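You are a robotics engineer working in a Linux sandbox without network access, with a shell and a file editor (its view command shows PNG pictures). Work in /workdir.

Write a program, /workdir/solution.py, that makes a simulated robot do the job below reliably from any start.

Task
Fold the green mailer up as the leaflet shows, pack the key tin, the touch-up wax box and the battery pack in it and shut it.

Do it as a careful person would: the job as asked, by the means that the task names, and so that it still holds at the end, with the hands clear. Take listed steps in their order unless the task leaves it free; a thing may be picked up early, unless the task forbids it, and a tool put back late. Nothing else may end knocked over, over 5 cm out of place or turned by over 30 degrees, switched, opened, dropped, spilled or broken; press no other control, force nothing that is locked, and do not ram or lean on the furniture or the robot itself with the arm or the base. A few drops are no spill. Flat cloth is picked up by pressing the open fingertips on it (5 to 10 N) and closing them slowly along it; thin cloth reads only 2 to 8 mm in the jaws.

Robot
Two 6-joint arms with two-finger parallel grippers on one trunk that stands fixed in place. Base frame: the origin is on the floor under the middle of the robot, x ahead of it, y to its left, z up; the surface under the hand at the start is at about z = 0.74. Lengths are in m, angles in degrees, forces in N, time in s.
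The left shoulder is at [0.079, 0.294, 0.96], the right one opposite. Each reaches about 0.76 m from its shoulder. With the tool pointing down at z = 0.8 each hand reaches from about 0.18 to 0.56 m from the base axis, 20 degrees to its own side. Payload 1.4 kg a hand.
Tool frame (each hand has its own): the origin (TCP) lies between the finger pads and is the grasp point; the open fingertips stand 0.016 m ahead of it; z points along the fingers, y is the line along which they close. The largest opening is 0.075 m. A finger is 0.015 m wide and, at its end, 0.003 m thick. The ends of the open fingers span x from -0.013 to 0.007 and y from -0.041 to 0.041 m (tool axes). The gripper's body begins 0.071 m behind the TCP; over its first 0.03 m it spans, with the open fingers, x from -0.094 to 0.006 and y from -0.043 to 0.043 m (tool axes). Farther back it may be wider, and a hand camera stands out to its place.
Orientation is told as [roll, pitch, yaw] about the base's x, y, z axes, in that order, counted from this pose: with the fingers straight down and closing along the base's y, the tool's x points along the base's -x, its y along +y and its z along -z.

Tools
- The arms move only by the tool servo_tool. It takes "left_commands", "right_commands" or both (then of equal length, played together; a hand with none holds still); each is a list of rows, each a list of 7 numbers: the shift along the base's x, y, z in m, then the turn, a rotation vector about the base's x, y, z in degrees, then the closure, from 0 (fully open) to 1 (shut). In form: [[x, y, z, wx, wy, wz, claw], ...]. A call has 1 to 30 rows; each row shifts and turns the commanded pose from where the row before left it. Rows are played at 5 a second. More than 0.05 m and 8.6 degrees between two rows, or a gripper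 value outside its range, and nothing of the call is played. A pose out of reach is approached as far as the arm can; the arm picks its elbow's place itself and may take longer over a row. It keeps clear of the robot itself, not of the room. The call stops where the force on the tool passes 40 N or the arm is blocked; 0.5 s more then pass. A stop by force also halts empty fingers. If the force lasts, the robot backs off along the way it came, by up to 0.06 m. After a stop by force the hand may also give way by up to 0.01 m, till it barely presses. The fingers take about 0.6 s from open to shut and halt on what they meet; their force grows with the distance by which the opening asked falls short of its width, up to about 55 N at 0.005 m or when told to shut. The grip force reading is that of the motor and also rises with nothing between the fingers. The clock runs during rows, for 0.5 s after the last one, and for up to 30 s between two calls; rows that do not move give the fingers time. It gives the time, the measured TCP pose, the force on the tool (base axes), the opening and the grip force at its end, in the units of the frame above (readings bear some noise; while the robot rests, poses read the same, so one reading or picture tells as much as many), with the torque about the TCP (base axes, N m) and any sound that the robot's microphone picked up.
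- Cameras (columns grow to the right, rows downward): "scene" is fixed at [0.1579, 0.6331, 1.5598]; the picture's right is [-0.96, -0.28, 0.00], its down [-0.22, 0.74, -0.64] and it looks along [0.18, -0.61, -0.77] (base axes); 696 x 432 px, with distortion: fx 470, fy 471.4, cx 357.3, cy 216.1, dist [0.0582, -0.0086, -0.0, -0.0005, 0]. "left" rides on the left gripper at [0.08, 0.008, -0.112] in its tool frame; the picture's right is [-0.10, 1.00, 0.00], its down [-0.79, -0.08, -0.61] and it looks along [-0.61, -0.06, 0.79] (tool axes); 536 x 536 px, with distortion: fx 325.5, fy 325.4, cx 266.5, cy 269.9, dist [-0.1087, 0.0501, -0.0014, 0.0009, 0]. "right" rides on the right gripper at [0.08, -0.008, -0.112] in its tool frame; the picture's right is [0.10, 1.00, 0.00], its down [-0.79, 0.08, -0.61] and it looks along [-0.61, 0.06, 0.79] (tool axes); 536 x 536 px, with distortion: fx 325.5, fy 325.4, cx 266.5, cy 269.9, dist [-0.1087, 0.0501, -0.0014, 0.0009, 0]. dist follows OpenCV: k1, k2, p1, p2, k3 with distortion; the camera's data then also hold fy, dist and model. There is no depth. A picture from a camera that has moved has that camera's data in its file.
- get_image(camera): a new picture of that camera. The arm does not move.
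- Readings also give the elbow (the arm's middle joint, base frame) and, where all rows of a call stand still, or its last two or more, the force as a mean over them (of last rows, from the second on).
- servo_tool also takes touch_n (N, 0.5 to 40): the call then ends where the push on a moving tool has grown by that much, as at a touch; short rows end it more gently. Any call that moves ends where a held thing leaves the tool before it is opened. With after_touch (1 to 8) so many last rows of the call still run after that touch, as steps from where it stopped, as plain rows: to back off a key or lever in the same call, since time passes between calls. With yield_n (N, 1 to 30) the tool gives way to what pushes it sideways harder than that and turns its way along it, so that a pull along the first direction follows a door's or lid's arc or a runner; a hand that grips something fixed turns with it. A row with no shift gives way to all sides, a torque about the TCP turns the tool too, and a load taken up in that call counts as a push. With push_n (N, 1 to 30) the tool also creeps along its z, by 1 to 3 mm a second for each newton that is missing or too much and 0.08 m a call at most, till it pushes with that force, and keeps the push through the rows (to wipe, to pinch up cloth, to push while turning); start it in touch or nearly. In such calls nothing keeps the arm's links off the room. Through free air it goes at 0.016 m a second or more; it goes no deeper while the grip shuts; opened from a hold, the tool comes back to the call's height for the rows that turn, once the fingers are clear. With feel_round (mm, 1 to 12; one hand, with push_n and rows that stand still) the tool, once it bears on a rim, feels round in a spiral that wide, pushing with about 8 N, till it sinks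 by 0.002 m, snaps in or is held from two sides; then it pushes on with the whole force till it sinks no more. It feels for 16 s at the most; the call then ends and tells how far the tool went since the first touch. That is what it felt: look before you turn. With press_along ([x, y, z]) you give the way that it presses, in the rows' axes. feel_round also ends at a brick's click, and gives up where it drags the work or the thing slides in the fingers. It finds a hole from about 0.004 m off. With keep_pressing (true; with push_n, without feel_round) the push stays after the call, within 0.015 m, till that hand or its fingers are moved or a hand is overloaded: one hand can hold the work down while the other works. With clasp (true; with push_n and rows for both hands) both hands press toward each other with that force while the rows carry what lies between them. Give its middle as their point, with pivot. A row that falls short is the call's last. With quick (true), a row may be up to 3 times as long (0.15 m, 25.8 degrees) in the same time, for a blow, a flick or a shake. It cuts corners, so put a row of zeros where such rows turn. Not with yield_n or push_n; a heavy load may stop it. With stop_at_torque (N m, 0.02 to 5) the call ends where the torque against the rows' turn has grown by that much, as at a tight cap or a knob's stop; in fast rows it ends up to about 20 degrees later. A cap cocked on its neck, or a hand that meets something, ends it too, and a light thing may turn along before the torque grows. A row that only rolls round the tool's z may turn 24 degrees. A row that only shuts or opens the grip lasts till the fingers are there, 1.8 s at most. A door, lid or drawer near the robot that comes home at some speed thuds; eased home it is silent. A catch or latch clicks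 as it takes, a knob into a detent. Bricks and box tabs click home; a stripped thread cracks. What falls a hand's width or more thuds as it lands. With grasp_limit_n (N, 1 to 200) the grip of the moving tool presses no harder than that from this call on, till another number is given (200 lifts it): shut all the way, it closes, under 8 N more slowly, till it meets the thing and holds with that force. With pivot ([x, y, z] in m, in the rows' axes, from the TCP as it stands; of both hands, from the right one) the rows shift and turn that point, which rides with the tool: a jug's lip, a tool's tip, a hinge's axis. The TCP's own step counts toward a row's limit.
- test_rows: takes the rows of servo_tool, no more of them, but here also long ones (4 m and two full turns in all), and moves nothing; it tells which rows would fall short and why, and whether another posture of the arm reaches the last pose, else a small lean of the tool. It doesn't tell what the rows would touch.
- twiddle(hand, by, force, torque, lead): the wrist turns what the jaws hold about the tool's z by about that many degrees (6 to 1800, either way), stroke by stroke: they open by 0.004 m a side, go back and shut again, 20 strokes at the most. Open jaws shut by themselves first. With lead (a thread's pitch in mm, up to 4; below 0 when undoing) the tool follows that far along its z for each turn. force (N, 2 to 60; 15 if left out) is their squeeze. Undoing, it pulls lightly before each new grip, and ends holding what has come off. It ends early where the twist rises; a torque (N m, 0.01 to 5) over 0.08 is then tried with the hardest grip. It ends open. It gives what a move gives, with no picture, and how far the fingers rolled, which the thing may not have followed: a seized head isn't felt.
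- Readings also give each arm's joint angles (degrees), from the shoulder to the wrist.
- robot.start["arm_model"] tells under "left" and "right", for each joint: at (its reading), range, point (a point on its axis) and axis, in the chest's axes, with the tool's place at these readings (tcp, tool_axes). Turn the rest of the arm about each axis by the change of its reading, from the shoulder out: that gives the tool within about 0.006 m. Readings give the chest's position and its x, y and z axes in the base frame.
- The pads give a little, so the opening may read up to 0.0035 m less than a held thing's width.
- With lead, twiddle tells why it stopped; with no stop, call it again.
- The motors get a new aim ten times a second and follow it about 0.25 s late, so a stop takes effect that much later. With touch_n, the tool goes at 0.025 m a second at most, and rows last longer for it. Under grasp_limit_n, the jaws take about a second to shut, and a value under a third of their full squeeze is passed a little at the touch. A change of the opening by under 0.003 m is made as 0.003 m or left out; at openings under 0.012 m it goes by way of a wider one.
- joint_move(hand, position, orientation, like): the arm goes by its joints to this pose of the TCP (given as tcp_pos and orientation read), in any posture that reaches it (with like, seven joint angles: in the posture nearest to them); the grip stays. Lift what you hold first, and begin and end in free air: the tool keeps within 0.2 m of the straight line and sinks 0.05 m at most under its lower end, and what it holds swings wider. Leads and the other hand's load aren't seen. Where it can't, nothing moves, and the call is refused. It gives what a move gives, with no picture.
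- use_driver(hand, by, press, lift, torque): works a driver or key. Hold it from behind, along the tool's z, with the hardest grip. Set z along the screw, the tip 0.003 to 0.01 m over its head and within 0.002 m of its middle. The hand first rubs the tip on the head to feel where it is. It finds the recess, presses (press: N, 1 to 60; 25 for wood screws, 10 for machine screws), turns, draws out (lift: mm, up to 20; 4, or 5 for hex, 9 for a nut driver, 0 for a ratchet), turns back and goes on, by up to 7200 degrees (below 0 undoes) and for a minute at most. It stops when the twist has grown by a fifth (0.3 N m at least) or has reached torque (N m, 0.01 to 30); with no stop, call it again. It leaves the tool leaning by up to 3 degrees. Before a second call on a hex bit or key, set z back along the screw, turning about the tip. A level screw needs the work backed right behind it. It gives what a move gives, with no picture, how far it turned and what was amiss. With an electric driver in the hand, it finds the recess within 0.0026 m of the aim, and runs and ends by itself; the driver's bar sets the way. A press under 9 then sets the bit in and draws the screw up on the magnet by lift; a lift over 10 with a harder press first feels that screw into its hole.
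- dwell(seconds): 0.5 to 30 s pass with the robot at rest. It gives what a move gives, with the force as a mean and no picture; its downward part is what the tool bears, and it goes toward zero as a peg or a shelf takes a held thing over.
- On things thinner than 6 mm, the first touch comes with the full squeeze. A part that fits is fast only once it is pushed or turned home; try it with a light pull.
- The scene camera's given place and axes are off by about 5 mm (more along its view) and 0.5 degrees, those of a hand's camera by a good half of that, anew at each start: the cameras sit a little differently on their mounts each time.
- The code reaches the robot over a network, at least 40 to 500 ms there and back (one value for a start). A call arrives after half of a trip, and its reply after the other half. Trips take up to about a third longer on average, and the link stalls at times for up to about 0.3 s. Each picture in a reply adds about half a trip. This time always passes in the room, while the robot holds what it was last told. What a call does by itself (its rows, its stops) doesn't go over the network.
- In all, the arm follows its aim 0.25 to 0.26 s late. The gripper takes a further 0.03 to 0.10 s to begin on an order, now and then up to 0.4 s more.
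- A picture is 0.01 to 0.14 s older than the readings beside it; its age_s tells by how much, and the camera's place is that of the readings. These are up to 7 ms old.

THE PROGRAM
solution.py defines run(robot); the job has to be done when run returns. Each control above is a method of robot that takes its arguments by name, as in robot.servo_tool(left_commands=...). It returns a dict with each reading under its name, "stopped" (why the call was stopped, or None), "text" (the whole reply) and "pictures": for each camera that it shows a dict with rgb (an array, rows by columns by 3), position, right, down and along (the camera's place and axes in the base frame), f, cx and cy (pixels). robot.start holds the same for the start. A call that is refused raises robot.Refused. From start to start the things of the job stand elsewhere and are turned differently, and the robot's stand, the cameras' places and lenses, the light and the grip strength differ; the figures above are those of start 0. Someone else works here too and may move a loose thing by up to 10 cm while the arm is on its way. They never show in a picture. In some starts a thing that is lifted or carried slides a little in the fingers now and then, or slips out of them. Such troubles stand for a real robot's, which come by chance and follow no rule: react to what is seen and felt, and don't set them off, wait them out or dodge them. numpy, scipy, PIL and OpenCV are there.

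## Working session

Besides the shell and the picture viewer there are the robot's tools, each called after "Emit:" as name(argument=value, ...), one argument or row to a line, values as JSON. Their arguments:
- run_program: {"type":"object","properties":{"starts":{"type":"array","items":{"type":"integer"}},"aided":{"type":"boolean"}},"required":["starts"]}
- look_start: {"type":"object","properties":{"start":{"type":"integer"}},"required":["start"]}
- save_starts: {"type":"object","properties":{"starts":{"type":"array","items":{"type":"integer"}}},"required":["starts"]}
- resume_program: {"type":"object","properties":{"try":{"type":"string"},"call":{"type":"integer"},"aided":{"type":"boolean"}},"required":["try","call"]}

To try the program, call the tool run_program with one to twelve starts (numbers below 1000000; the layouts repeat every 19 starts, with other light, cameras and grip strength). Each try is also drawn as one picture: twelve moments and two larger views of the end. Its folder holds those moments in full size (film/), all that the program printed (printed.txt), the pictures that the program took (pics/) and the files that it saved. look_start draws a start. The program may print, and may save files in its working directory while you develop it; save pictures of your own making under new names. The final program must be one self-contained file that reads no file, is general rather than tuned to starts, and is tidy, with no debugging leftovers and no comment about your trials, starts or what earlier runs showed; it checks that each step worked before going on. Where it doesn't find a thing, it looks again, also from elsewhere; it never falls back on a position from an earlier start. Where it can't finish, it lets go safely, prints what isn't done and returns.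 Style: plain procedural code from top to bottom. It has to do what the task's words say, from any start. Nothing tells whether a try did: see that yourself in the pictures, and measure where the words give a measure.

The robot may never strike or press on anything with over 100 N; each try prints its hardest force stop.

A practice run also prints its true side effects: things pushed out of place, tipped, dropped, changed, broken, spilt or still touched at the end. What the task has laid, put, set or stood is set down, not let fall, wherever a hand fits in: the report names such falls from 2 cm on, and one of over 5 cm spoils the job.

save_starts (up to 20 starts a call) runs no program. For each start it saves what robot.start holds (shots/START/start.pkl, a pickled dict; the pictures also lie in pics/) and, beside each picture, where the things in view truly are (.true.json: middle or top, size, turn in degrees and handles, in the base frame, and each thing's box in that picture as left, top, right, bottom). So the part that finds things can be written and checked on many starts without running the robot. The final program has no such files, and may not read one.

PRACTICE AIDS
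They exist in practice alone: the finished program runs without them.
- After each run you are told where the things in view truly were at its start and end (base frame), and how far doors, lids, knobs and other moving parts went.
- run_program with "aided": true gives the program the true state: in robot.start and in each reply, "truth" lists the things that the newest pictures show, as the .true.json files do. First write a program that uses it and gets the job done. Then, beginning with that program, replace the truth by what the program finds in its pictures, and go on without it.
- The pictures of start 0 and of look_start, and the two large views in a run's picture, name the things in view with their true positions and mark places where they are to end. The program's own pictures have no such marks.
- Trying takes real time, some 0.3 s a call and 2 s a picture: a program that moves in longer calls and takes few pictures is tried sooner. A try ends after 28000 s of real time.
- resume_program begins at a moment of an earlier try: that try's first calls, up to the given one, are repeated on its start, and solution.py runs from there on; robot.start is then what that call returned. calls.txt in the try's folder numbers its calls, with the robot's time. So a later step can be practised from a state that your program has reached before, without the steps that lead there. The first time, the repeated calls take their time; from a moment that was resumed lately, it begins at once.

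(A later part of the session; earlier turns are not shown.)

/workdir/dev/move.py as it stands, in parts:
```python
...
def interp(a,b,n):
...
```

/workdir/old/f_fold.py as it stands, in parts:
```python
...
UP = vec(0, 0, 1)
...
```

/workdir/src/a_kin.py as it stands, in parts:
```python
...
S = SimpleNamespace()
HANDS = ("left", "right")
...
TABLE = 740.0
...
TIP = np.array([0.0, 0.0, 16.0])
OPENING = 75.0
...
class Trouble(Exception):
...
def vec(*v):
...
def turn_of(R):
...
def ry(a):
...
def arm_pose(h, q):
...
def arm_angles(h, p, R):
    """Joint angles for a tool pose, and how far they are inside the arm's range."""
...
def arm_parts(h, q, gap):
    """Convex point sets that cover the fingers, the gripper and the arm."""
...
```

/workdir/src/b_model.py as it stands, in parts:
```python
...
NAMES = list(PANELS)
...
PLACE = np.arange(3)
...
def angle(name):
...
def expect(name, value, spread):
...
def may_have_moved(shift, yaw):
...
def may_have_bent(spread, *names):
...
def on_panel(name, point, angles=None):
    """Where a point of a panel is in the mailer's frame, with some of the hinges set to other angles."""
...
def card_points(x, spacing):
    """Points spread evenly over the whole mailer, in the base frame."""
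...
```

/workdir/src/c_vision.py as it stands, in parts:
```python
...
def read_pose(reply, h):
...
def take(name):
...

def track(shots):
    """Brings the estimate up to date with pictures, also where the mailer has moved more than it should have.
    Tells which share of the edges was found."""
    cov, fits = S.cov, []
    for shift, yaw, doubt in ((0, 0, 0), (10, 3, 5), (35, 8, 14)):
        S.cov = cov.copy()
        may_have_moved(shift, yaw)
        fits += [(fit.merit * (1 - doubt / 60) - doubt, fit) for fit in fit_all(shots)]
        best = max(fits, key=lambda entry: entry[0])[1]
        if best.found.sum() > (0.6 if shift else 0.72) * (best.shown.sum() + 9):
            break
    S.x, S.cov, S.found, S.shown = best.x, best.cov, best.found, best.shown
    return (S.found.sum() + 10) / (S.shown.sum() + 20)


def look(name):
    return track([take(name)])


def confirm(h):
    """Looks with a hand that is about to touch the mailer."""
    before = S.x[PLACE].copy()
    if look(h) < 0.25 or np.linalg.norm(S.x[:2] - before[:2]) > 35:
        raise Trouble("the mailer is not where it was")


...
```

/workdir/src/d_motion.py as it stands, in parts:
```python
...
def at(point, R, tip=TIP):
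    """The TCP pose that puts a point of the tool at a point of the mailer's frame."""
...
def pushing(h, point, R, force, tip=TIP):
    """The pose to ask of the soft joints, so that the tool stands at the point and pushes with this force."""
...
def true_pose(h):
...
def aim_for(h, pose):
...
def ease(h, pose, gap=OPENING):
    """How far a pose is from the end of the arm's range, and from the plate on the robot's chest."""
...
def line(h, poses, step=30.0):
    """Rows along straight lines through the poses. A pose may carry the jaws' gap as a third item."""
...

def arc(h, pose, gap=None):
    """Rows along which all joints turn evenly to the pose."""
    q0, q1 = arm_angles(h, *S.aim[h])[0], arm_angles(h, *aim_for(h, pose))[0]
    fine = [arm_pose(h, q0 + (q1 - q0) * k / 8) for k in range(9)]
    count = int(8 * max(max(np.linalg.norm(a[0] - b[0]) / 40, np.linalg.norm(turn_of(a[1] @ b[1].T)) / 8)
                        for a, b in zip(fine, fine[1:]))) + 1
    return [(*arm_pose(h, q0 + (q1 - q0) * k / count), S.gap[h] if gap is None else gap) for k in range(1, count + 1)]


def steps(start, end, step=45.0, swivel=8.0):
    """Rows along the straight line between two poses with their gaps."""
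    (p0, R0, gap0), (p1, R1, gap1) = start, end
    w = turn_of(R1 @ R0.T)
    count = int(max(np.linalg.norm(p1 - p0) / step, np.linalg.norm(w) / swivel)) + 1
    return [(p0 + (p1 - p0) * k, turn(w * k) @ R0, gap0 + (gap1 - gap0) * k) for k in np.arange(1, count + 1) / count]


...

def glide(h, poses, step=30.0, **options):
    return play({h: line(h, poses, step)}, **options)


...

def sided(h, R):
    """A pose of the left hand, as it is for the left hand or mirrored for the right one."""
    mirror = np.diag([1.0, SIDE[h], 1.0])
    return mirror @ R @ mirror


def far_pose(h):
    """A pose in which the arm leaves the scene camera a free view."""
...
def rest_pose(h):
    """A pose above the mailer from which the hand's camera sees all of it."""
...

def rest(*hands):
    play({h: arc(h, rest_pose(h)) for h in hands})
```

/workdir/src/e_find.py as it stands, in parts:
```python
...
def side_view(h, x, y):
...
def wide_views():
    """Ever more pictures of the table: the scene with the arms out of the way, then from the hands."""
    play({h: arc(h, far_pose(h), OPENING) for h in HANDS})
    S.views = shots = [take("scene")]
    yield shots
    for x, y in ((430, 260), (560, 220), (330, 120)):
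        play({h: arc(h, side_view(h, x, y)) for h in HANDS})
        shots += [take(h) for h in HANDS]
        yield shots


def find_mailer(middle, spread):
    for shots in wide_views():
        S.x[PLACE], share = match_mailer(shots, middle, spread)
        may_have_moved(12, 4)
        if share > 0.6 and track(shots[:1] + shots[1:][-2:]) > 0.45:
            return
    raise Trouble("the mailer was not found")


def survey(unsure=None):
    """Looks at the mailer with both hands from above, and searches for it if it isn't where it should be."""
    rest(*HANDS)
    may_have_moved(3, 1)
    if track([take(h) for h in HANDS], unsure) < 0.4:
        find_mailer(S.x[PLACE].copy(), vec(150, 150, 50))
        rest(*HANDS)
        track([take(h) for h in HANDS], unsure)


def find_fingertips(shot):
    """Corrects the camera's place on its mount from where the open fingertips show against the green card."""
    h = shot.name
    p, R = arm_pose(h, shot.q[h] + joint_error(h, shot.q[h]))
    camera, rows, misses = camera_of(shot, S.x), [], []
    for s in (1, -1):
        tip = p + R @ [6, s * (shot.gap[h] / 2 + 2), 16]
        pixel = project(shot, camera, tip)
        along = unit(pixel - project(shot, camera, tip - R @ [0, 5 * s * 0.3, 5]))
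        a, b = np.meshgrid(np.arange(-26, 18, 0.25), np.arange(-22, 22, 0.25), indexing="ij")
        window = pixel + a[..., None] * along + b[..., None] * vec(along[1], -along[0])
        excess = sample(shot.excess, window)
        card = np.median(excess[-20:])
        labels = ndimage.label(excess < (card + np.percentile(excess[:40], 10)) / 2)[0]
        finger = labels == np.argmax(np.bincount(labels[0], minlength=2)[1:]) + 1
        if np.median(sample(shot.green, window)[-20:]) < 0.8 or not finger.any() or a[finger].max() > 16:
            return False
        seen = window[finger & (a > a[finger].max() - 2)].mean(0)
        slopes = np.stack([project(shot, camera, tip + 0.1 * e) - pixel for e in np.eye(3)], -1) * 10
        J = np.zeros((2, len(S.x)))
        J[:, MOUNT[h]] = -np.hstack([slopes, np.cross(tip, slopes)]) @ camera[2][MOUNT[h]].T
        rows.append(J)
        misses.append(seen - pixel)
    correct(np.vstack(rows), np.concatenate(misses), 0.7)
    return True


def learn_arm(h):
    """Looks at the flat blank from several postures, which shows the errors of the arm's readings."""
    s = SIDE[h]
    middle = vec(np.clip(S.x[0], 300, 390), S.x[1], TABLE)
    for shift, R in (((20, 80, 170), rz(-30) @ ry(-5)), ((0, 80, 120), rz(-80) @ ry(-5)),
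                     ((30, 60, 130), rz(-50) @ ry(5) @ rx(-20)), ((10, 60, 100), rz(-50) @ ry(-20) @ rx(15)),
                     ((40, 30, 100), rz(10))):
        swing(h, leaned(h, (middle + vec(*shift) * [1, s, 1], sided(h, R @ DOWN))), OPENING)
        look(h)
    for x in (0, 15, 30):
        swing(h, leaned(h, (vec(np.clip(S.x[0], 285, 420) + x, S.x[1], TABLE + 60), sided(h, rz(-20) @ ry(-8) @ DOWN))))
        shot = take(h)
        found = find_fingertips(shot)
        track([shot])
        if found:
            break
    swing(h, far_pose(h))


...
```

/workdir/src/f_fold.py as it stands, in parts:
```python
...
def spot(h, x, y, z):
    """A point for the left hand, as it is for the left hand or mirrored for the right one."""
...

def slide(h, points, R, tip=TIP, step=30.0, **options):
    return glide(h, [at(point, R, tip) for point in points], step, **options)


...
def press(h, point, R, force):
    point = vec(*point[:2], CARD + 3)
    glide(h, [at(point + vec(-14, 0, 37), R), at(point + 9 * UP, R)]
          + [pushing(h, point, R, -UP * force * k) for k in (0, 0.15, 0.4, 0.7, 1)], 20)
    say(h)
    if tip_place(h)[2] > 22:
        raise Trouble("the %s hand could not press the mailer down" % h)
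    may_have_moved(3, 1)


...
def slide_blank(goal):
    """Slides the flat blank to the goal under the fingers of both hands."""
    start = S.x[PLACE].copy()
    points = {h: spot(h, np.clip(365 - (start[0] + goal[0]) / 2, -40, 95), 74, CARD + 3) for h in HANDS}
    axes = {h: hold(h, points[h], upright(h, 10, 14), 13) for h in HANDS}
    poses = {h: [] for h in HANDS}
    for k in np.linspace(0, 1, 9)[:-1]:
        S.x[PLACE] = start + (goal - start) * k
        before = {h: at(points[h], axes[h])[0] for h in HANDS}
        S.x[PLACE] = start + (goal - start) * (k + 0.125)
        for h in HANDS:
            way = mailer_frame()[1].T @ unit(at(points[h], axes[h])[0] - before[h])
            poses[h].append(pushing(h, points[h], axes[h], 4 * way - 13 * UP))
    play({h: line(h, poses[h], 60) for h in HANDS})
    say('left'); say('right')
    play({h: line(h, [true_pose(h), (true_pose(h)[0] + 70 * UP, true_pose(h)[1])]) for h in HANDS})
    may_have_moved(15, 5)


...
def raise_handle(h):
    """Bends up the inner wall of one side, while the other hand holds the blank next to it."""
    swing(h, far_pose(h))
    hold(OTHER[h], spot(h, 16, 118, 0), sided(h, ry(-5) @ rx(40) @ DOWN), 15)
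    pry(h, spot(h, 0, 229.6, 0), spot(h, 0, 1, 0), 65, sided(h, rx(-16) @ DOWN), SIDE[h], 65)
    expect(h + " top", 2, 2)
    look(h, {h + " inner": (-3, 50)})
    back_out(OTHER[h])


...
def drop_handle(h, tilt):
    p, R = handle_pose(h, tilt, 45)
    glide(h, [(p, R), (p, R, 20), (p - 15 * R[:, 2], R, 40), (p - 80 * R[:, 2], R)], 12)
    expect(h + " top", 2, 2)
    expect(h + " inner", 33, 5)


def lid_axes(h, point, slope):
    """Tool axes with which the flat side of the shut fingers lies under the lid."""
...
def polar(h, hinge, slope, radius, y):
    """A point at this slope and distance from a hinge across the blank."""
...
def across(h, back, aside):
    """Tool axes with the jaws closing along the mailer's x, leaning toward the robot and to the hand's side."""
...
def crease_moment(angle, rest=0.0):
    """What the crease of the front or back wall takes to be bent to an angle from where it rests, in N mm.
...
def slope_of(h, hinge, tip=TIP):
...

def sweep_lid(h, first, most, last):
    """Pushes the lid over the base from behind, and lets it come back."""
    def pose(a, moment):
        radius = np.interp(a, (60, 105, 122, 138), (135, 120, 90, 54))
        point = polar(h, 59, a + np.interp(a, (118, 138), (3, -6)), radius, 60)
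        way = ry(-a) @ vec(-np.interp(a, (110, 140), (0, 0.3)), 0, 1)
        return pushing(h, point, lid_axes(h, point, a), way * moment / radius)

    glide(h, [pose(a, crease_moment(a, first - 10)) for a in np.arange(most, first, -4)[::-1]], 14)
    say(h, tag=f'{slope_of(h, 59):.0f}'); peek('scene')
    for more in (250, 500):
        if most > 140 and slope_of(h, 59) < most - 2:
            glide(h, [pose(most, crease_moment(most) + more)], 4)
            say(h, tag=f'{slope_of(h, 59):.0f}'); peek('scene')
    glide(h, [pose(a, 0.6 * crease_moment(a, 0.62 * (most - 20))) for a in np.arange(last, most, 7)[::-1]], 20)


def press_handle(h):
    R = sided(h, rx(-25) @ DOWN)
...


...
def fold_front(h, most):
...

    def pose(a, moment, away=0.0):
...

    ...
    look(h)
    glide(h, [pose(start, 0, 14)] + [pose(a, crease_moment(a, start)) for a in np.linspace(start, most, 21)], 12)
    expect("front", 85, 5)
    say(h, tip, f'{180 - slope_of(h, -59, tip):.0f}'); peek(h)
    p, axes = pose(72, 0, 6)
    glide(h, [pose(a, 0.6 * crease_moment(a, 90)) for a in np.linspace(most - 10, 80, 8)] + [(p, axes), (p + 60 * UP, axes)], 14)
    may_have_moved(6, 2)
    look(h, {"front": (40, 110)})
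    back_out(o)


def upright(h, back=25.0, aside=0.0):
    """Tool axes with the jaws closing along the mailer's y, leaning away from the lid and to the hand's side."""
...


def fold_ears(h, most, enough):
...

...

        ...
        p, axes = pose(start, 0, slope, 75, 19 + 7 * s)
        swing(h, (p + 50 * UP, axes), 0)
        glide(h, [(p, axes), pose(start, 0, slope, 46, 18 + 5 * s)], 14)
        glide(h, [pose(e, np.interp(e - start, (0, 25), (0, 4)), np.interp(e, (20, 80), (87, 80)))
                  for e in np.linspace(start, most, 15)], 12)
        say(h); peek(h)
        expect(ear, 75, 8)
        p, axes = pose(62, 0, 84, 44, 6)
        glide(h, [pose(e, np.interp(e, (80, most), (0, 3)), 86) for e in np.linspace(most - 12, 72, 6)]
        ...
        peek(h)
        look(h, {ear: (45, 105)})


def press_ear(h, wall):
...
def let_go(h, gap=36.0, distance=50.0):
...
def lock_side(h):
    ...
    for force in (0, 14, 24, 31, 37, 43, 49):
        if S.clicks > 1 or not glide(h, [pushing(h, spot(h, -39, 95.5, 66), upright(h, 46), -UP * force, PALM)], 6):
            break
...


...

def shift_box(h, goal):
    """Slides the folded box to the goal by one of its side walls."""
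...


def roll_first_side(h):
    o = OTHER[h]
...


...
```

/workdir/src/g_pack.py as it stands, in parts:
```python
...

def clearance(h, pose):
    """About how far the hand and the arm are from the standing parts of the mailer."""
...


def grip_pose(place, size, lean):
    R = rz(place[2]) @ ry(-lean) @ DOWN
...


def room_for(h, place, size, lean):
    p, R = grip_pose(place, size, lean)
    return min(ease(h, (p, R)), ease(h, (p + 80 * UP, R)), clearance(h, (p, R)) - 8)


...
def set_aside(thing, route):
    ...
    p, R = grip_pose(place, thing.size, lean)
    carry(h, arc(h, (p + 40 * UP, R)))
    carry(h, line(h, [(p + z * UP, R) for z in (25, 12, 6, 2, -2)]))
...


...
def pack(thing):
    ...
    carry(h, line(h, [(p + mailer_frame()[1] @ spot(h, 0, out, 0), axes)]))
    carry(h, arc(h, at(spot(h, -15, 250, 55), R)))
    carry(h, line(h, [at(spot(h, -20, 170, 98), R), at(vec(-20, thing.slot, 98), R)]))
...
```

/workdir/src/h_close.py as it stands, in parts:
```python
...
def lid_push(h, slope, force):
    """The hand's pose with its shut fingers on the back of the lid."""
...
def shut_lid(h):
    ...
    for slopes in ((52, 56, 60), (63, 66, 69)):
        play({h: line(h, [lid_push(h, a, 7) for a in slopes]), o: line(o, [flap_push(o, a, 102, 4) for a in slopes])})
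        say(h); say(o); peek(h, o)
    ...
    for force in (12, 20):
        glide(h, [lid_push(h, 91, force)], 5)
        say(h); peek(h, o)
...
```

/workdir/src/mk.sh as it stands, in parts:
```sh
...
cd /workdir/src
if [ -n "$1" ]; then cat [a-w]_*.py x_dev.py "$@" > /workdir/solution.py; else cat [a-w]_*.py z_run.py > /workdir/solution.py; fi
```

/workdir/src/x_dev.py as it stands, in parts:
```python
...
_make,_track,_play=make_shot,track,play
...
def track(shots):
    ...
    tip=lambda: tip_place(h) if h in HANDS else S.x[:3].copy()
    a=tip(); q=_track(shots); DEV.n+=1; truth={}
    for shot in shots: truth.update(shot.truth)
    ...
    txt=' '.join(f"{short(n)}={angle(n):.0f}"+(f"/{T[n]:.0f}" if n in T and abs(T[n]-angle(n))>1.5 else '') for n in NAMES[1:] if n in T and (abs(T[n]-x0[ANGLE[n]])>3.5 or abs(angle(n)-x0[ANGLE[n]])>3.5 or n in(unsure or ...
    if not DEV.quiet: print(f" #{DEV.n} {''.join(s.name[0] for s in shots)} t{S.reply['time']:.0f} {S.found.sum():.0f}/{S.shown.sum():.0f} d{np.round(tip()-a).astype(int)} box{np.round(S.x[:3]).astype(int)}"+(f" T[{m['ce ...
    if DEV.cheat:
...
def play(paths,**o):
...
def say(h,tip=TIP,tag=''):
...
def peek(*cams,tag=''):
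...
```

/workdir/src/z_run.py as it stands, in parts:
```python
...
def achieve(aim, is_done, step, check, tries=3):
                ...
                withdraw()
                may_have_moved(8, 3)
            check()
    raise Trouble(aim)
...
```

```bash
cd /workdir; cat runs/059_start3/log.txt | cut -c1-200 | tail -90; ls runs/059_start3 | head -80; cat runs/059_start3/calls.txt | tail -5
```

```text
 #15 s t82 40/46 d[0 0 0] box[327 -13  10] T[325 -6 11] 
== DONE making room round the mailer t 81.7 call 57
 #16 l t85 135/160 d[0 1 2] box[327 -13  10] T[325 -6 11] 
   l t89 aim[29.5 89.3 -4.2] at[37.  77.6  3.1] F[ 1.  0. 12.] gap0.0
 #17 r t90 93/120 d[ 0 -1 -1] box[327 -11   9] T[325 -6 11] 
   r t93 aim[ 28.3 -84.2  -4. ] at[ 35.1 -76.4   2. ] F[-1. -2. 11.] gap0.0
   l t96 aim[33.  94.6 -5.1] at[33.1 74.1  2.9] F[-4. -4.  7.] gap0.0
   r t96 aim[ 24.6 -78.1  -2.4] at[ 38.1 -82.5   2.8] F[ 5. -5. 12.] gap0.0
 #18 lr t99 445/492 d[14 15  0] box[327   7   6] T[324 12 7] 
== DONE squaring the blank up t 99.0 call 68
 #19 r t105 75/90 d[ 2  0 -3] box[327   6   6] T[324 12 7] 
   r t108 aim[  6.   92.  -23.7] at[ 12.6 113.2   0.1] F[ 2.  2. 12.] gap0.0
 #20 l t112 44/57 d[3 1 0] box[325   4   6] T[324 12 7] 
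   l t114 aim[  0.  234.6  -4. ] at[  0.7 235.3  -0.6] F[-1.  2. 12.] gap46.2
   l t116 aim[  0.  204.6  -1. ] at[ -0.5 227.8  -0.5] F[-0. 10. 13.] gap46.8
   l t121 aim[  0.  167.1  58.9] at[ -1.7 184.3  58.4] F[0. 6. 7.] gap46.5
  TRUE  Linn=65 Ltop=7 x=325 y=10 yaw=8
 #21 l t123 63/85 d[2 1 0] box[326   3   7] T[325 10 8] Linn=31
 #22 lr t128 437/483 d[-2  0  0] box[328   4   7] T[325 10 8] Linn=30
== DONE bending a side up to hold it by t 127.6 call 85
   l t142 aim[ -9.2 173.3  91.2] at[-13.9 170.3  89.7] F[ 3. -0.  0.] gap2.5
  TRUE  Linn=55 x=367 y=17 yaw=2 tilt=30
   r t150 aim[128. -68. 140.] at[128.  -69.2 137.1] F[ 5.  1. -3.] gap0.0
  TRUE  Lout=3 Ltop=9 Rwin=2 x=365 yaw=0
  TRUE  Linn=30 Lout=0 Ltop=2 x=363 y=20 yaw=-6 tilt=26
   l t160 aim[-116.5   46.7   -8.8] at[-91.6  33.    2.7] F[ 0. -2. 18.] gap0.0
  TRUE  back=6 front=37 lid=2 Rwin=10 x=373 y=22 yaw=2 tilt=37
   r t165 aim[-34.4 -68.  235.1] at[-32.3 -69.2 234.2] F[ 6. -0. -1.] gap0.0
  TRUE  front=81 lid=4 Rwin=5 x=335 tilt=81
  TRUE  back=1 front=35 lid=1 Rwin=2 x=373 tilt=34
   l t176 aim[-57.4  71.3 -21.4] at[-17.3  47.2   0.4] F[ 1. -0. 17.] gap0.0
  108 r t179 aim[ 18.1 -59.4 117.2] at[ 22.8 -59.7 119.8] F[3. 0. 2.] gap0.0
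  TRUE  back=105 lid=5 x=385 y=19 yaw=-3 tilt=0
 #23 l t184 86/99 d[-3  6  0] box[388  13  -4] T[385 19 -3] Rwin=2
   l t200 aim[ 22.4 193.7  -5.4] at[ 20.9 169.3  13.5] F[ 1. -1. 20.] gap3.4
  TRUE  back=51 Linn=59 Ltop=-0 lid=1 x=380 y=12
  161 r t207 aim[ -3.4 -86.8  -1.4] at[ -0.3 -61.7  27.9] F[  3. -10.  30.] gap0.0
  TRUE  back=146 Lbe=-19 Rbe=-19
 #24 l t211 17/24 d[ 3 -4  0] box[386  17  -3] T[378 12 -5] back=88/77 Lbe=-0/-10 Ltop=20/0 Linn=45/59 Rbe=-0/-10
 #25 lr t220 319/433 d[  8 -17   0] box[351  29 -18] T[349 36 -17] front=35 back=76 lid=3/1 Lbe=-0/-10 Rbe=-0/-10
== DONE raising the back wall t 220.5 call 128
 #26 r t225 113/149 d[ 1 -1  0] box[350  29 -18] T[349 36 -17] Lbe=-0/-10 Rbe=-0/-10
   r t228 aim[  -5.7 -102.4  -24.7] at[ 21.5 -63.4  -1.8] F[-2. -4. 26.] gap0.0
 #27 l t231 73/90 d[0 0 1] box[351  28 -18] T[349 36 -17] Lbe=-0/-10 Rbe=-0/-10
  159 l t239 aim[-8.5 60.6 18.1] at[ 1.1 46.6 30.4] F[-5.  1. 16.] gap29.5
  TRUE  back=75 front=153 Lbe=-10 Lfe=-48 Ltop=2 Rbe=-10 Rfe=-48 x=356 y=37 yaw=-20
 #28 l t243 62/145 d[-19  -8   0] box[367  25 -22] T[356 37 -20] front=108/80 Lfe=0/-23 Rfe=0/-23 Rbe=-0/-10
 #29 lr t249 262/491 d[ 7  0 -1] box[363  25 -21] T[356 37 -20] front=78/80 Lfe=0/-23 Rfe=0/-23 Rbe=-0/-10
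== DONE raising the front wall t 248.6 call 141
 #30 l t252 151/254 d[4 0 0] box[362  26 -21] T[356 37 -20] Lfe=0/-23 Lbe=-0/-10
   l t256 aim[-39.2  53.9 -16.1] at[-8.7 42.7 -0. ] F[-1.  0. 24.] gap0.0
 !! 258.3 None {'right hand out of reach, approached as far as the arm can': "row 1 (row 1: the arm would meet the robot's body; short by 0.013 m and 0.0 degrees)"}
 !! 259.3 None {'right hand out of reach, approached as far as the arm can': "row 1 (row 1: the arm would meet the robot's body; short by 0.01 m and 0.0 degrees)"}
   r t259 aim[ -83.6 -169.5   76.2] at[ -83.6 -169.5   76.2] F[-0. -0.  2.] gap0.0
  TRUE  front=80 Lfe=-23 Rfe=-23
  TRUE  
 #31 r t265 111/218 d[ 2 -4 -2] box[363  26 -21] T[356 37 -20] Lfe=0/-23 Lbe=-0/-10 Rfe=75/-23
   r t274 aim[ 39.7 -55.5  44.6] at[ 38.6 -56.5  44.4] F[-3. -4.  1.] gap0.0
  TRUE  back=62 Rbe=141
  TRUE  Rbe=74
 #32 r t278 70/235 d[1 1 1] box[362  26 -21] T[356 37 -20] back=75/63 Lfe=0/-23 Lbe=-0/-9 Rbe=82/74
 #33 lr t284 244/531 d[2 1 0] box[361  25 -21] T[356 37 -20] Lfe=0/-23 Rfe=75/-23 Rbe=73
== DONE folding the right ears in t 283.8 call 162
 #34 r t289 129/241 d[ 0 -1  0] box[360  25 -21] T[356 37 -20] back=75/63 Lfe=0/-23 Rfe=75/-23
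   r t292 aim[-18.4 -72.8 -14.7] at[ -3.2 -46.    1.7] F[-3. -2. 26.] gap0.0
   l t302 aim[-45.9  58.6  34.5] at[-45.9  59.5  34. ] F[ 4.  2. -1.] gap0.0
  TRUE  front=76 Lfe=155 Linn=30
  TRUE  Lfe=81
 #35 l t306 45/142 d[ 4 -2  0] box[356  29 -22] T[357 37 -20] back=75/63 Lfe=80 Rfe=75/-23
folding the left ears in: a place is out of the left hand's reach
 !! 311.1 None {'right hand out of reach, approached as far as the arm can': "row 4 (row 4: the arm would meet the robot's body; short by 0.011 m and 0.0 degrees)"}
 #36 lr t314 252/484 d[ 5 12  0] box[346  19 -21] T[351 30 -20] Lfe=78/80 Lbe=-7 Rfe=75/-22
 #37 r t320 119/261 d[-7  0  3] box[349  19 -21] T[351 30 -20] back=75/63 Rfe=75/-22
 !! 323.6 None {'right hand out of reach, approached as far as the arm can': "row 10 (row 10: the arm would meet the robot's body; short by 0.011 m and 2.0 degrees)"}
   r t324 aim[ -0.4 -44.5   5.3] at[ -0.4 -44.5   5.3] F[-3. -1. 24.] gap0.0
   l t334 aim[45.3 57.3 43.4] at[43.3 55.2 42.7] F[-5.  2.  2.] gap0.0
  TRUE  Lbe=138 x=352 y=30
  TRUE  back=64 Lbe=72
 #38 l t338 49/257 d[-4 -4 -1] box[353  23 -22] T[352 30 -20] back=75/64 Lbe=64/72 Rfe=75/-22
 !! 340.0 None {'right hand out of reach, approached as far as the arm can': "row 2 (row 2: the arm would meet the robot's body; short by 0.022 m and 0.0 degrees)"}
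 #39 lr t344 273/509 d[3 6 0] box[346  19 -21] T[351 29 -20] Lfe=76/80 Lbe=71 Rfe=66/-22
== DONE folding the left ears in t 343.5 call 192
 #40 l t348 101/238 d[-4 -1  1] box[346  18 -21] T[351 29 -20] back=75/64 Lfe=77/80 Rfe=66/-22
   l t351 aim[-35.5  52.4 -13.1] at[-6.5 41.1  2.1] F[-4. -1. 25.] gap0.0
 !! 354.1 None {'right hand out of reach, approached as far as the arm can': "row 10 (row 10: the arm would meet the robot's body; short by 0.02 m and 6.0 degrees)"}
 !! 355.0 None {'right hand out of reach, approached as far as the arm can': "row 1 (row 1: the arm would meet the robot's body; short by 0.004 m and 7.0 degrees)"}
locking the right side: a place is out of the right hand's reach
 !! 359.9 None {'right hand out of reach, approached as far as the arm can': "row 7 (row 7: the arm would meet the robot's body; short by 0.014 m and 0.0 degrees)"}
 #41 lr t362 262/451 d[ 5 -4  0] box[343  23 -21] T[348 33 -20] Rfe=67/-22 Rout=1
Not done: locking the right side, and what comes after it.
c128.pkl
c141.pkl
c162.pkl
c192.pkl
c57.pkl
c68.pkl
c85.pkl
calls.txt
film
film.png
log.pkl
log.txt
o001.jpg
o001.pkl
o002.jpg
o002.pkl
o003.jpg
o003.pkl
o004.jpg
o004.pkl
o005.jpg
o005.pkl
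o006.jpg
o006.pkl
o007.jpg
o007.pkl
o008.jpg
o008.pkl
o009.jpg
o009.pkl
o010.jpg
o010.pkl
o011.jpg
o011.pkl
o012.jpg
o012.pkl
o013.jpg
o013.pkl
o014.jpg
o014.pkl
o015.jpg
o015.pkl
o016.jpg
o016.pkl
o017.jpg
o017.pkl
o018.jpg
o018.pkl
o019.jpg
o019.pkl
o020.jpg
o020.pkl
o021.jpg
o021.pkl
o022.jpg
o022.pkl
o023.jpg
o023.pkl
o024.jpg
o024.pkl
o025.jpg
o025.pkl
o026.jpg
o026.pkl
o027.jpg
o027.pkl
o028.jpg
o028.pkl
o029.jpg
o029.pkl
o030.jpg
o030.pkl
o031.jpg
o031.pkl
o032.jpg
o032.pkl
o033.jpg
o033.pkl
o034.jpg
o034.pkl
198 357.5 s servo_tool
199 359.9 s servo_tool
200 362.2 s servo_tool
201 362.4 s get_image
202 362.8 s get_image
```

View /workdir/runs/059_start3/film.png

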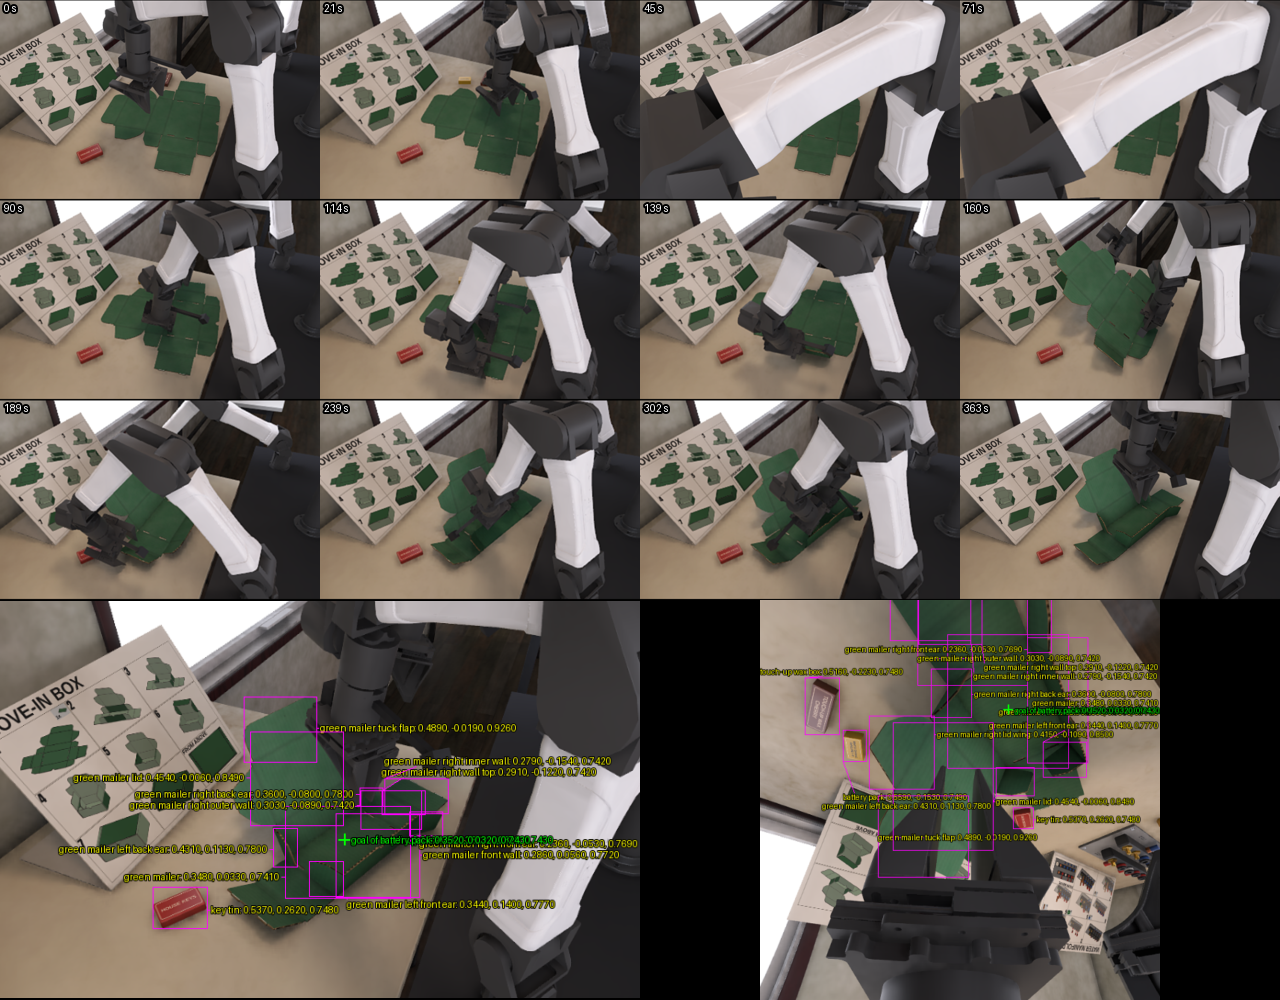

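```bash
cd /workdir; cat runs/059_start18/log.txt | cut -c1-170 | tail -42; cat src/geo.py
```

```text
   r t126 aim[  6.6  85.5 -28.6] at[ 13.8 112.6  -0.5] F[ 0. -1. 14.] gap0.0
 #21 l t130 46/56 d[ 2 -3  0] box[293  61  -1] T[288 54 -2] 
   l t132 aim[ -0.  234.6  -4. ] at[  1.7 235.2  -1. ] F[ 1.  1. 12.] gap45.8
   l t134 aim[  0.  204.6  -1. ] at[  1.2 227.1  -0.7] F[2. 9. 9.] gap46.5
   l t139 aim[  0.  167.1  58.9] at[  1.2 183.   59.3] F[-1.  6.  8.] gap46.3
  TRUE  Linn=70 Ltop=5 x=288 y=54 yaw=-2
 #22 l t141 82/89 d[ 0  1 -1] box[292  61  -1] T[288 54 -2] Linn=33
 #23 lr t146 410/462 d[-2  2 -1] box[295  59  -1] T[288 54 -2] Linn=33
== DONE bending a side up to hold it by t 146.3 call 84
   l t157 aim[ -9.2 173.3  91.2] at[-15.4 171.2  89.9] F[4. 1. 0.] gap2.1
  TRUE  front=5 Linn=60 Lout=-3 Ltop=7 x=362 y=29 tilt=30
   r t165 aim[128. -68. 140.] at[126.8 -69.  140.5] F[ 6. -1. -4.] gap0.0
  TRUE  Lfe=2 Lout=2 Rwin=2 x=358 yaw=-4
  TRUE  Linn=33 Lout=0 Ltop=2 x=356 yaw=-9 tilt=27
   l t176 aim[-117.4   45.6   -7.7] at[-91.9  32.    2.6] F[ 2. -1. 11.] gap0.0
  TRUE  back=6 front=38 Rwin=10 x=368 y=31 yaw=-1 tilt=39
   r t182 aim[-34.4 -68.  235.1] at[-33.  -68.9 237.9] F[ 6.  0. -2.] gap0.0
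  TRUE  front=80 lid=4 Rwin=5 x=329 tilt=81
  TRUE  back=1 front=36 lid=1 Rwin=2 x=367 tilt=36
   l t193 aim[-58.9  69.3 -20.4] at[-19.7  48.8   1. ] F[-1. -0. 15.] gap0.0
  109 r t197 aim[ 17.3 -59.6 116.9] at[ 18.8 -58.5 121. ] F[ 5.  1. -0.] gap0.0
  TRUE  back=100 front=34 lid=7 x=369 y=28 yaw=-9 tilt=0
 #24 l t202 92/112 d[ 5  8 -1] box[374  39  -7] T[368 29 -9] Rwin=2
   l t217 aim[ 24.5 192.9  -5. ] at[ 21.  169.8  17.6] F[ 1.  1. 24.] gap3.4
  TRUE  back=48 Linn=60 Ltop=-1 lid=1 x=363 y=16
  161 r t225 aim[ -4.3 -90.4  -2.5] at[-10.5 -62.9  30.3] F[ 0. -6. 27.] gap0.0
  TRUE  back=150 Lbe=-28 lid=27 Rbe=-28
 #25 l t230 17/37 d[-4  4 -1] box[377  36  -7] T[363 16 -10] back=96/84 lid=5/14 Lbe=-0/-14 Ltop=20/-1 Linn=45/60 Rbe=-0/-14
 #26 lr t240 315/502 d[0 3 0] box[360  28 -15] T[348 21 -17] front=29 back=85 lid=12 Lbe=-0/-14 Rbe=-0/-14
== DONE raising the back wall t 240.4 call 127
 #27 r t245 82/116 d[ 5 -1  0] box[358  28 -15] T[348 21 -17] front=30/33 Rbe=-0/-14
   r t249 aim[  -8.4 -101.4  -25.4] at[ 17.8 -67.5  -2.1] F[-2. -2. 26.] gap0.0
 #28 l t252 75/93 d[ 4  1 -1] box[354  29 -16] T[348 21 -17] Rbe=-0/-14
  158 l t260 aim[-8.9 60.8 17.8] at[ 2.4 48.5 31.9] F[-8.  2. 20.] gap29.6
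  TRUE  back=81 front=150 Lbe=-14 Lfe=-38 lid=13 Rbe=-14 Rfe=-38 x=359 y=22 yaw=-23
 #29 l t265 74/153 d[-27 -13   0] box[377  26 -22] T[359 22 -23] front=103/80 back=84/81 Lfe=0/-18 Rfe=-0/-18 Rbe=-0/-14
 #30 lr t271 179/459 d[7 2 0] box[375  25 -21] T[358 21 -23] front=75/80 Lfe=0/-18 Rfe=-0/-18 Rbe=-0/-14
 #31 s t277 82/206 d[ 1  4 -1] box[371  28 -24] T[358 21 -23] Rfe=-0/-18 Rbe=-0/-14
 #32 slr t280 152/358 d[-1  5  2] box[369  29 -21] T[358 21 -23] Lfe=0/-18 Lbe=-0/-14 Rfe=-0/-18 Rbe=-0/-14
 #33 slr t284 93/249 d[ 2  4 -1] box[372  28 -24] T[358 21 -23] Lfe=0/-18 Lbe=-0/-14 Rfe=-0/-18 Rbe=-0/-14
 #34 slr t288 232/579 d[2 1 1] box[368  27 -21] T[358 21 -23] front=76/80 Lfe=0/-18 Rfe=-0/-18 Rbe=-0/-14
Not done: the mailer was not found, and what comes after it.
import runpy,numpy as np,textwrap,re
from scipy.spatial import cKDTree
g=runpy.run_path('/workdir/solution.py')['run'].__globals__; globals().update({k:v for k,v in g.items() if not k.startswith('__')})
_s=open('/workdir/src/dry.py').read(); exec(textwrap.dedent(_s[_s.index('    def bx('):_s.index('    def where')]))
begin_estimate(); S.x[:3]=390,0,0
def setang(**k):
    for n,v in k.items(): S.x[ANGLE[n.replace('_',' ')]]=v
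def clear(C,names,skip=()):
    Fr=panel_frames(S.x); P=np.vstack([v for k,v in C.items() if k not in skip]); best=99,None
    for nm in names:
        t,R=Fr[nm]; Q=(P-t)@R; Q=Q[np.abs(Q[:,2])<25]
        if len(Q): best=min(best,(pd(Q,OUTLINES[NAMES.index(nm)]).min(),nm))
    return best
def plate(C):
    P=np.vstack(list(C.values())); return np.hypot(np.maximum(P[:,0]-165,0),np.maximum(np.maximum(P[:,2]-845,800-P[:,2]),0)).min()
def table(C): return min(v[:,2].min() for k,v in C.items() if k not in('f+','f-'))-740
import builtins; print=builtins.print; g['DEV'].pics=False
```

```bash
cd /workdir/src; mkdir -p ../old/src_059; cp *.py ../old/src_059/; python3 - <<'EOF'
import re
def sub(f,a,b,n=1):
    s=open(f).read(); assert s.count(a)>=1,(f,a); 
    if n==1: assert s.count(a)==1,(f,a,s.count(a))
    open(f,'w').write(s.replace(a,b))
# vision: commit only good fits
sub('c_vision.py','''def track(shots):
    """Brings the estimate up to date with pictures, also where the mailer has moved more than it should have.
    Tells which share of the edges was found."""''','''def track(shots, enough):
    """Brings the estimate up to date with pictures, also where the mailer has moved more than it should have.
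    Tells whether a great enough share of the edges was found; the estimate stays as it was otherwise."""''')
sub('c_vision.py','''    S.x, S.cov, S.found, S.shown = best.x, best.cov, best.found, best.shown
    return (S.found.sum() + 10) / (S.shown.sum() + 20)


def look(name):
    return track([take(name)])
''','''    S.found, S.shown = best.found, best.shown
    seen = (S.found.sum() + 10) / (S.shown.sum() + 20) > enough
    S.x, S.cov = (best.x, best.cov) if seen else (S.x, cov)
    return seen


def look(name):
    return track([take(name)], 0.33)
''')
sub('c_vision.py','if look(h) < 0.25 or','if not look(h) or')
# motion
s=open('d_motion.py').read()
a=s.index('def arc(h'); b=s.index('def steps(')
s=s[:a]+'''def arc(h, poses, gap=None):
    """Rows along which all joints turn evenly from pose to pose. The jaws shut at once, but open late."""
    angles, path = [arm_angles(h, *pose)[0] for pose in [S.aim[h]] + [aim_for(h, pose) for pose in poses]], []
    for q0, q1 in zip(angles, angles[1:]):
        fine = [arm_pose(h, q0 + (q1 - q0) * k / 8) for k in range(9)]
        count = int(8 * max(max(np.linalg.norm(a[0] - b[0]) / 40, np.linalg.norm(turn_of(a[1] @ b[1].T)) / 8)
                            for a, b in zip(fine, fine[1:]))) + 1
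        path += [arm_pose(h, q0 + (q1 - q0) * k / count) for k in range(1, count + 1)]
    gap = S.gap[h] if gap is None else gap
    return [(*pose, gap if 2 * k >= len(path) else min(gap, S.gap[h])) for k, pose in enumerate(path, 1)]


def clearances(h, rows):
    """About how far the hand and the arm are from the standing parts of the mailer, in each row."""
    card, room = card_points(S.x, 12), []
    card = card[card[:, 2] > TABLE + 12]
    for p, R, gap in rows:
        hulls = [ConvexHull(part).equations for part in arm_parts(h, arm_angles(h, p, R)[0], gap)[:7]]
        room.append(min((card @ faces[:, :3].T + faces[:, 3]).max(1).min(initial=99) for faces in hulls))
    return np.array(room)


def free_way(h, pose, gap=None):
    """Rows through free air to the pose, by a detour where the direct way would come too near the mailer."""
    ways = []
    for detour in ([], [rest_pose(h)], [far_pose(h)]):
        rows = arc(h, detour + [pose], gap)
        nearness = np.maximum(12 - clearances(h, rows), 0).sum()
        ways.append((len(rows) + 1.5 * nearness, rows))
        if not nearness:
            break
    return min(ways, key=lambda way: way[0])[1]


'''+s[b:]
a=s.index('def glide('); b=s.index('def sided(')
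s=s[:a]+'''def move(paths, **options):
    if not play(paths, **options):
        raise Trouble("a hand was stopped on its way")


def glide(h, poses, step=30.0):
    move({h: line(h, poses, step)})


def push(h, poses, step):
    """Like glide, where a stop by force is no harm. Tells whether the hand got to the end."""
    return play({h: line(h, poses, step)})


def travel(poses, gap=None):
    """Moves through free air. A hand that ends far from its aim has had its aim reset by a stop, and goes on."""
    done = play({h: free_way(h, pose, gap) for h, pose in poses.items()})
    if not done or any(np.linalg.norm(read_pose(S.reply, h)[0] - S.aim[h][0]) > 9 for h in poses):
        S.aim.update({h: read_pose(S.reply, h) for h in poses})
        move({h: free_way(h, pose, gap) for h, pose in poses.items()})


def swing(h, pose, gap=None):
    travel({h: pose}, gap)


def set_gap(h, gap, **options):
    play({h: [(*S.aim[h], gap)]}, **options)


'''+s[b:]
s=s[:s.index('\n\ndef rest(*hands)')]
open('d_motion.py','w').write(s)
# find
sub('e_find.py','play({h: arc(h, far_pose(h), OPENING) for h in HANDS})','travel({h: far_pose(h) for h in HANDS}, OPENING)')
sub('e_find.py','play({h: arc(h, side_view(h, x, y)) for h in HANDS})','travel({h: side_view(h, x, y) for h in HANDS})')
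sub('e_find.py','track(shots[:1] + shots[1:][-2:]) > 0.45','track(shots[:1] + shots[1:][-2:], 0.45)')
s=open('e_find.py').read(); a=s.index('def survey('); b=s.index('def find_fingertips')
s=s[:a]+'''def look_from_above():
    travel({h: rest_pose(h) for h in HANDS}, OPENING)
    return track([take(h) for h in HANDS], 0.45)


def survey(*unsure):
    """Looks at the mailer with both hands, and searches for it if it isn't where it should be.
    The hinges that are named may stand at any angle."""
    may_have_moved(3, 1)
    may_have_bent(2, *NAMES[1:])
    may_have_bent(40, *unsure)
    if not look_from_above():
        find_mailer(S.x[PLACE].copy(), vec(150, 150, 50))
        may_have_bent(40, *unsure)
        look_from_above()


'''+s[b:]
s=s.replace('track([shot])','track([shot], 0.33)')
open('e_find.py','w').write(s)
# fold
f='f_fold.py'
sub(f,'''def slide(h, points, R, tip=TIP, step=30.0, **options):
    return glide(h, [at(point, R, tip) for point in points], step, **options)''','''def slide(h, points, R, tip=TIP, step=30.0):
    glide(h, [at(point, R, tip) for point in points], step)''')
sub(f,'''    glide(h, [at(point + vec(-14, 0, 37), R), at(point + 9 * UP, R)]
          + [''','''    glide(h, [at(point + vec(-14, 0, 37), R), at(point + 9 * UP, R)]
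          + [''')
sub(f,"play({h: line(h, poses[h], 60) for h in HANDS})","move({h: line(h, poses[h], 60) for h in HANDS})")
sub(f,"play({h: line(h, [true_pose(h), (true","move({h: line(h, [true_pose(h), (true")
sub(f,'''    look(h, {h + " inner": (-3, 50)})
''','''    expect(h + " inner", 31, 4)
''')
sub(f,'expect(h + " inner", 33, 5)','expect(h + " inner", 32, 3)')
s=open(f).read(); a=s.index('def sweep_lid('); b=s.index('def press_handle')
s=s[:a]+'''def sweep_lid(h, first, most, last):
    """Pushes the lid over the base from behind, and lets it come back. Far over, the fingers slide down
    to the back wall, which spares the lid's crease."""
    def pose(a, moment):
        radius = np.interp(a, (60, 105, 122, 138), (135, 120, 90, 52))
        point = polar(h, 59, a + np.interp(a, (118, 138), (3, -6)), radius, 60)
        way = ry(-a) @ vec(-np.interp(a, (110, 125, 139, 147), (0, 0.6, 0.6, 0.3)), 0, 1)
        return pushing(h, point, lid_axes(h, point, a), way * moment / radius)

    done = push(h, [pose(a, crease_moment(a, first - 10)) for a in np.arange(most, first, -4)[::-1]], 14)
    say(h, tag=f'{slope_of(h, 59):.0f}'); peek('scene')
    if done and most > 140 and slope_of(h, 59) < most - 2:
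        push(h, [pose(most, crease_moment(most) + 250)], 4)
        say(h, tag=f'{slope_of(h, 59):.0f}'); peek('scene')
    glide(h, [pose(a, 0.6 * crease_moment(a, 0.62 * (most - 20))) for a in np.arange(last, most, 7)[::-1]], 20)


'''+s[b:]
open(f,'w').write(s)
sub(f,'''    may_have_moved(3, 1)
    expect("lid", 4, 6)
    expect(o + " wing", 3, 4)
    look(h, {"back": (60, 110)})
    glide(o, [at(polar(o, 59, 62, 135, 185), lid_axes(o, 110 * UP, 90))], 18)
    drop_handle(h, 0)
''','''    expect("back", 80, 5)
    expect("lid", 4, 6)
    expect(o + " wing", 3, 4)
    for side in HANDS:
        expect(side + " back ear", -12, 5)
    glide(o, [at(polar(o, 59, 62, 135, 195), lid_axes(o, 110 * UP, 90))], 18)
    swing(o, far_pose(o))
    drop_handle(h, 0)
    may_have_moved(8, 3)
''')
sub(f,'''    glide(h, [pose(start, 0, 14)] + [pose(a, crease_moment(a, start)) for a in np.linspace(start, most, 21)], 12)
    expect("front", 85, 5)
''','''    push(h, [pose(start, 0, 14)] + [pose(a, crease_moment(a, start)) for a in np.linspace(start, most, 21)], 12)
    expect("front", 80, 5)
    may_have_bent(4, "back")
    for side in HANDS:
        expect(side + " front ear", -20, 5)
''')
sub(f,'''    may_have_moved(6, 2)
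    look(h, {"front": (40, 110)})
''','''    may_have_moved(8, 3)
''')
sub(f,'''        swing(h, (p + 50 * UP, axes), 0)
        glide(h, [(p, axes), pose(start, 0, slope, 46, 18 + 5 * s)], 14)
''','''        swing(h, (p + 50 * UP, axes), 0)
        confirm(h)
        glide(h, [pose(start, 0, slope, 75, 19 + 7 * s), pose(start, 0, slope, 46, 18 + 5 * s)], 14)
''')
sub(f,'''        expect(ear, 75, 8)
''','''        expect(ear, 75, 6)
        expect(wall, 73 - 5 * s, 6)
''')
sub(f,'''        peek(h)
        look(h, {ear: (45, 105)})
''','''        peek(h)
''')
sub(f,'if S.clicks > 1 or not glide(h,','if S.clicks > 1 or not push(h,')
s=open(f).read(); a=s.index('def shift_box('); b=s.index('def roll_first_side')
s=s[:a]+s[b:]
a=s.index('def upright(')
s=s[:a]+'''def front_grip(h, above=0.0):
    return at(on_panel("front", spot(h, -101 - above, 42, 0)), across(h, np.clip(90 - angle("front"), 5, 22), 25))


def shift_box(goal):
    """Slides the box to the goal by its standing front wall."""
    h = "left" if ease("left", front_grip("left")) > min(ease("right", front_grip("right")), 12) else "right"
    swing(h, front_grip(h, 75), 40)
    confirm(h)
    glide(h, [front_grip(h, 45), front_grip(h)], 20)
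    set_gap(h, 0, grasp_limit_n=40)
    start, poses = S.x[PLACE].copy(), []
    for k in np.linspace(0, 1, 6):
        S.x[PLACE] = start + (goal - start) * k
        poses.append(front_grip(h))
    glide(h, poses, 12)
    say(h)
    let_go(h, 36, 70)
    may_have_moved(6, 2)


'''+s[a:]
open(f,'w').write(s)
# pack
f='g_pack.py'; s=open(f).read(); a=s.index('def clearance('); b=s.index('def grip_pose')
s=s[:a]+s[b:]
s=s.replace('clearance(h, (p, R)) - 8','clearances(h, [(p, R, OPENING)])[0] - 8').replace('arc(h, (p + 40 * UP, R))','arc(h, [(p + 40 * UP, R)])').replace('arc(h, at(spot(h, -15, 250, 55), R))','arc(h, [at(spot(h, -15, 250, 55), R)])')
open(f,'w').write(s)
sub('h_close.py','        play({h: line(h, [lid_push(h, a, 7)','        move({h: line(h, [lid_push(h, a, 7)')
sub('h_close.py','''        glide(h, [lid_push(h, 91, force)], 5)''','''        push(h, [lid_push(h, 91, force)], 5)''')
# dev
sub('x_dev.py','def track(shots):','def track(shots,enough):')
sub('x_dev.py','q=_track(shots);','q=_track(shots,enough);')
sub('x_dev.py','''{S.found.sum():.0f}/{S.shown.sum():.0f} d''','''{S.found.sum():.0f}/{S.shown.sum():.0f}{'' if q else ' FAIL'} d''')
EOF
grep -n "rest(\|arc(" *.py | grep -v "^dry\|^e9\|^t[19]"; cat e9.py | head -30
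```

```text
d_motion.py:84:def arc(h, poses, gap=None):
d_motion.py:110:        rows = arc(h, detour + [pose], gap)
g_pack.py:152:    carry(h, arc(h, [(p + 40 * UP, R)]))
g_pack.py:176:    carry(h, arc(h, [at(spot(h, -15, 250, 55), R)]))
def things_from_truth():
    T=getattr(DEV,'T',None) or pickle.load(open('/workdir/runs/052_start3/o001.pkl','rb'))[-1]
    out=[]
    for n,slot in (('key tin',(48,8)),('touch-up wax box',(-52,-8)),('battery pack',(-4,0))):
        t=T[n]; out.append(SimpleNamespace(name=n,place=np.array(t['centre'][:2])*1000+[0,-7],yaw=t['yaw'],size=np.array(t['size'])*1000,slot=slot))
    return out
def run(robot):
    load(robot,'052_start3/s4',244); DEV.cheat=True; DEV.quiet=True
    S.x[:3]=394,18,7
    swing('right',side_grip('right',above=90),40); look('right'); take_side('right'); carry_box('right',vec(372,-8,0)); let_go('right',36,70); look('right'); rest('right')
    for t in things_from_truth():
        h='left' if t.place[1]>S.x[1] else 'right'
        pick(h,t); put_in(h,t); rest(h)
    save('p')
    fold_flap('left'); peek('scene',tag='set'); save('f')
    if angle('flap')<80: return
    hold_lid('right'); fold_wing('left'); save('w1')
    release_lid('right',40)
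    fold_wing('right')
    for h in HANDS: unwrap(h,spot(h,0,110,20))
    rest(*HANDS); peek('scene','left','right',tag='set'); save('w2')
    shut_lid('left'); S.robot.dwell(seconds=10); peek('left','right'); rest(*HANDS); save('z')
```

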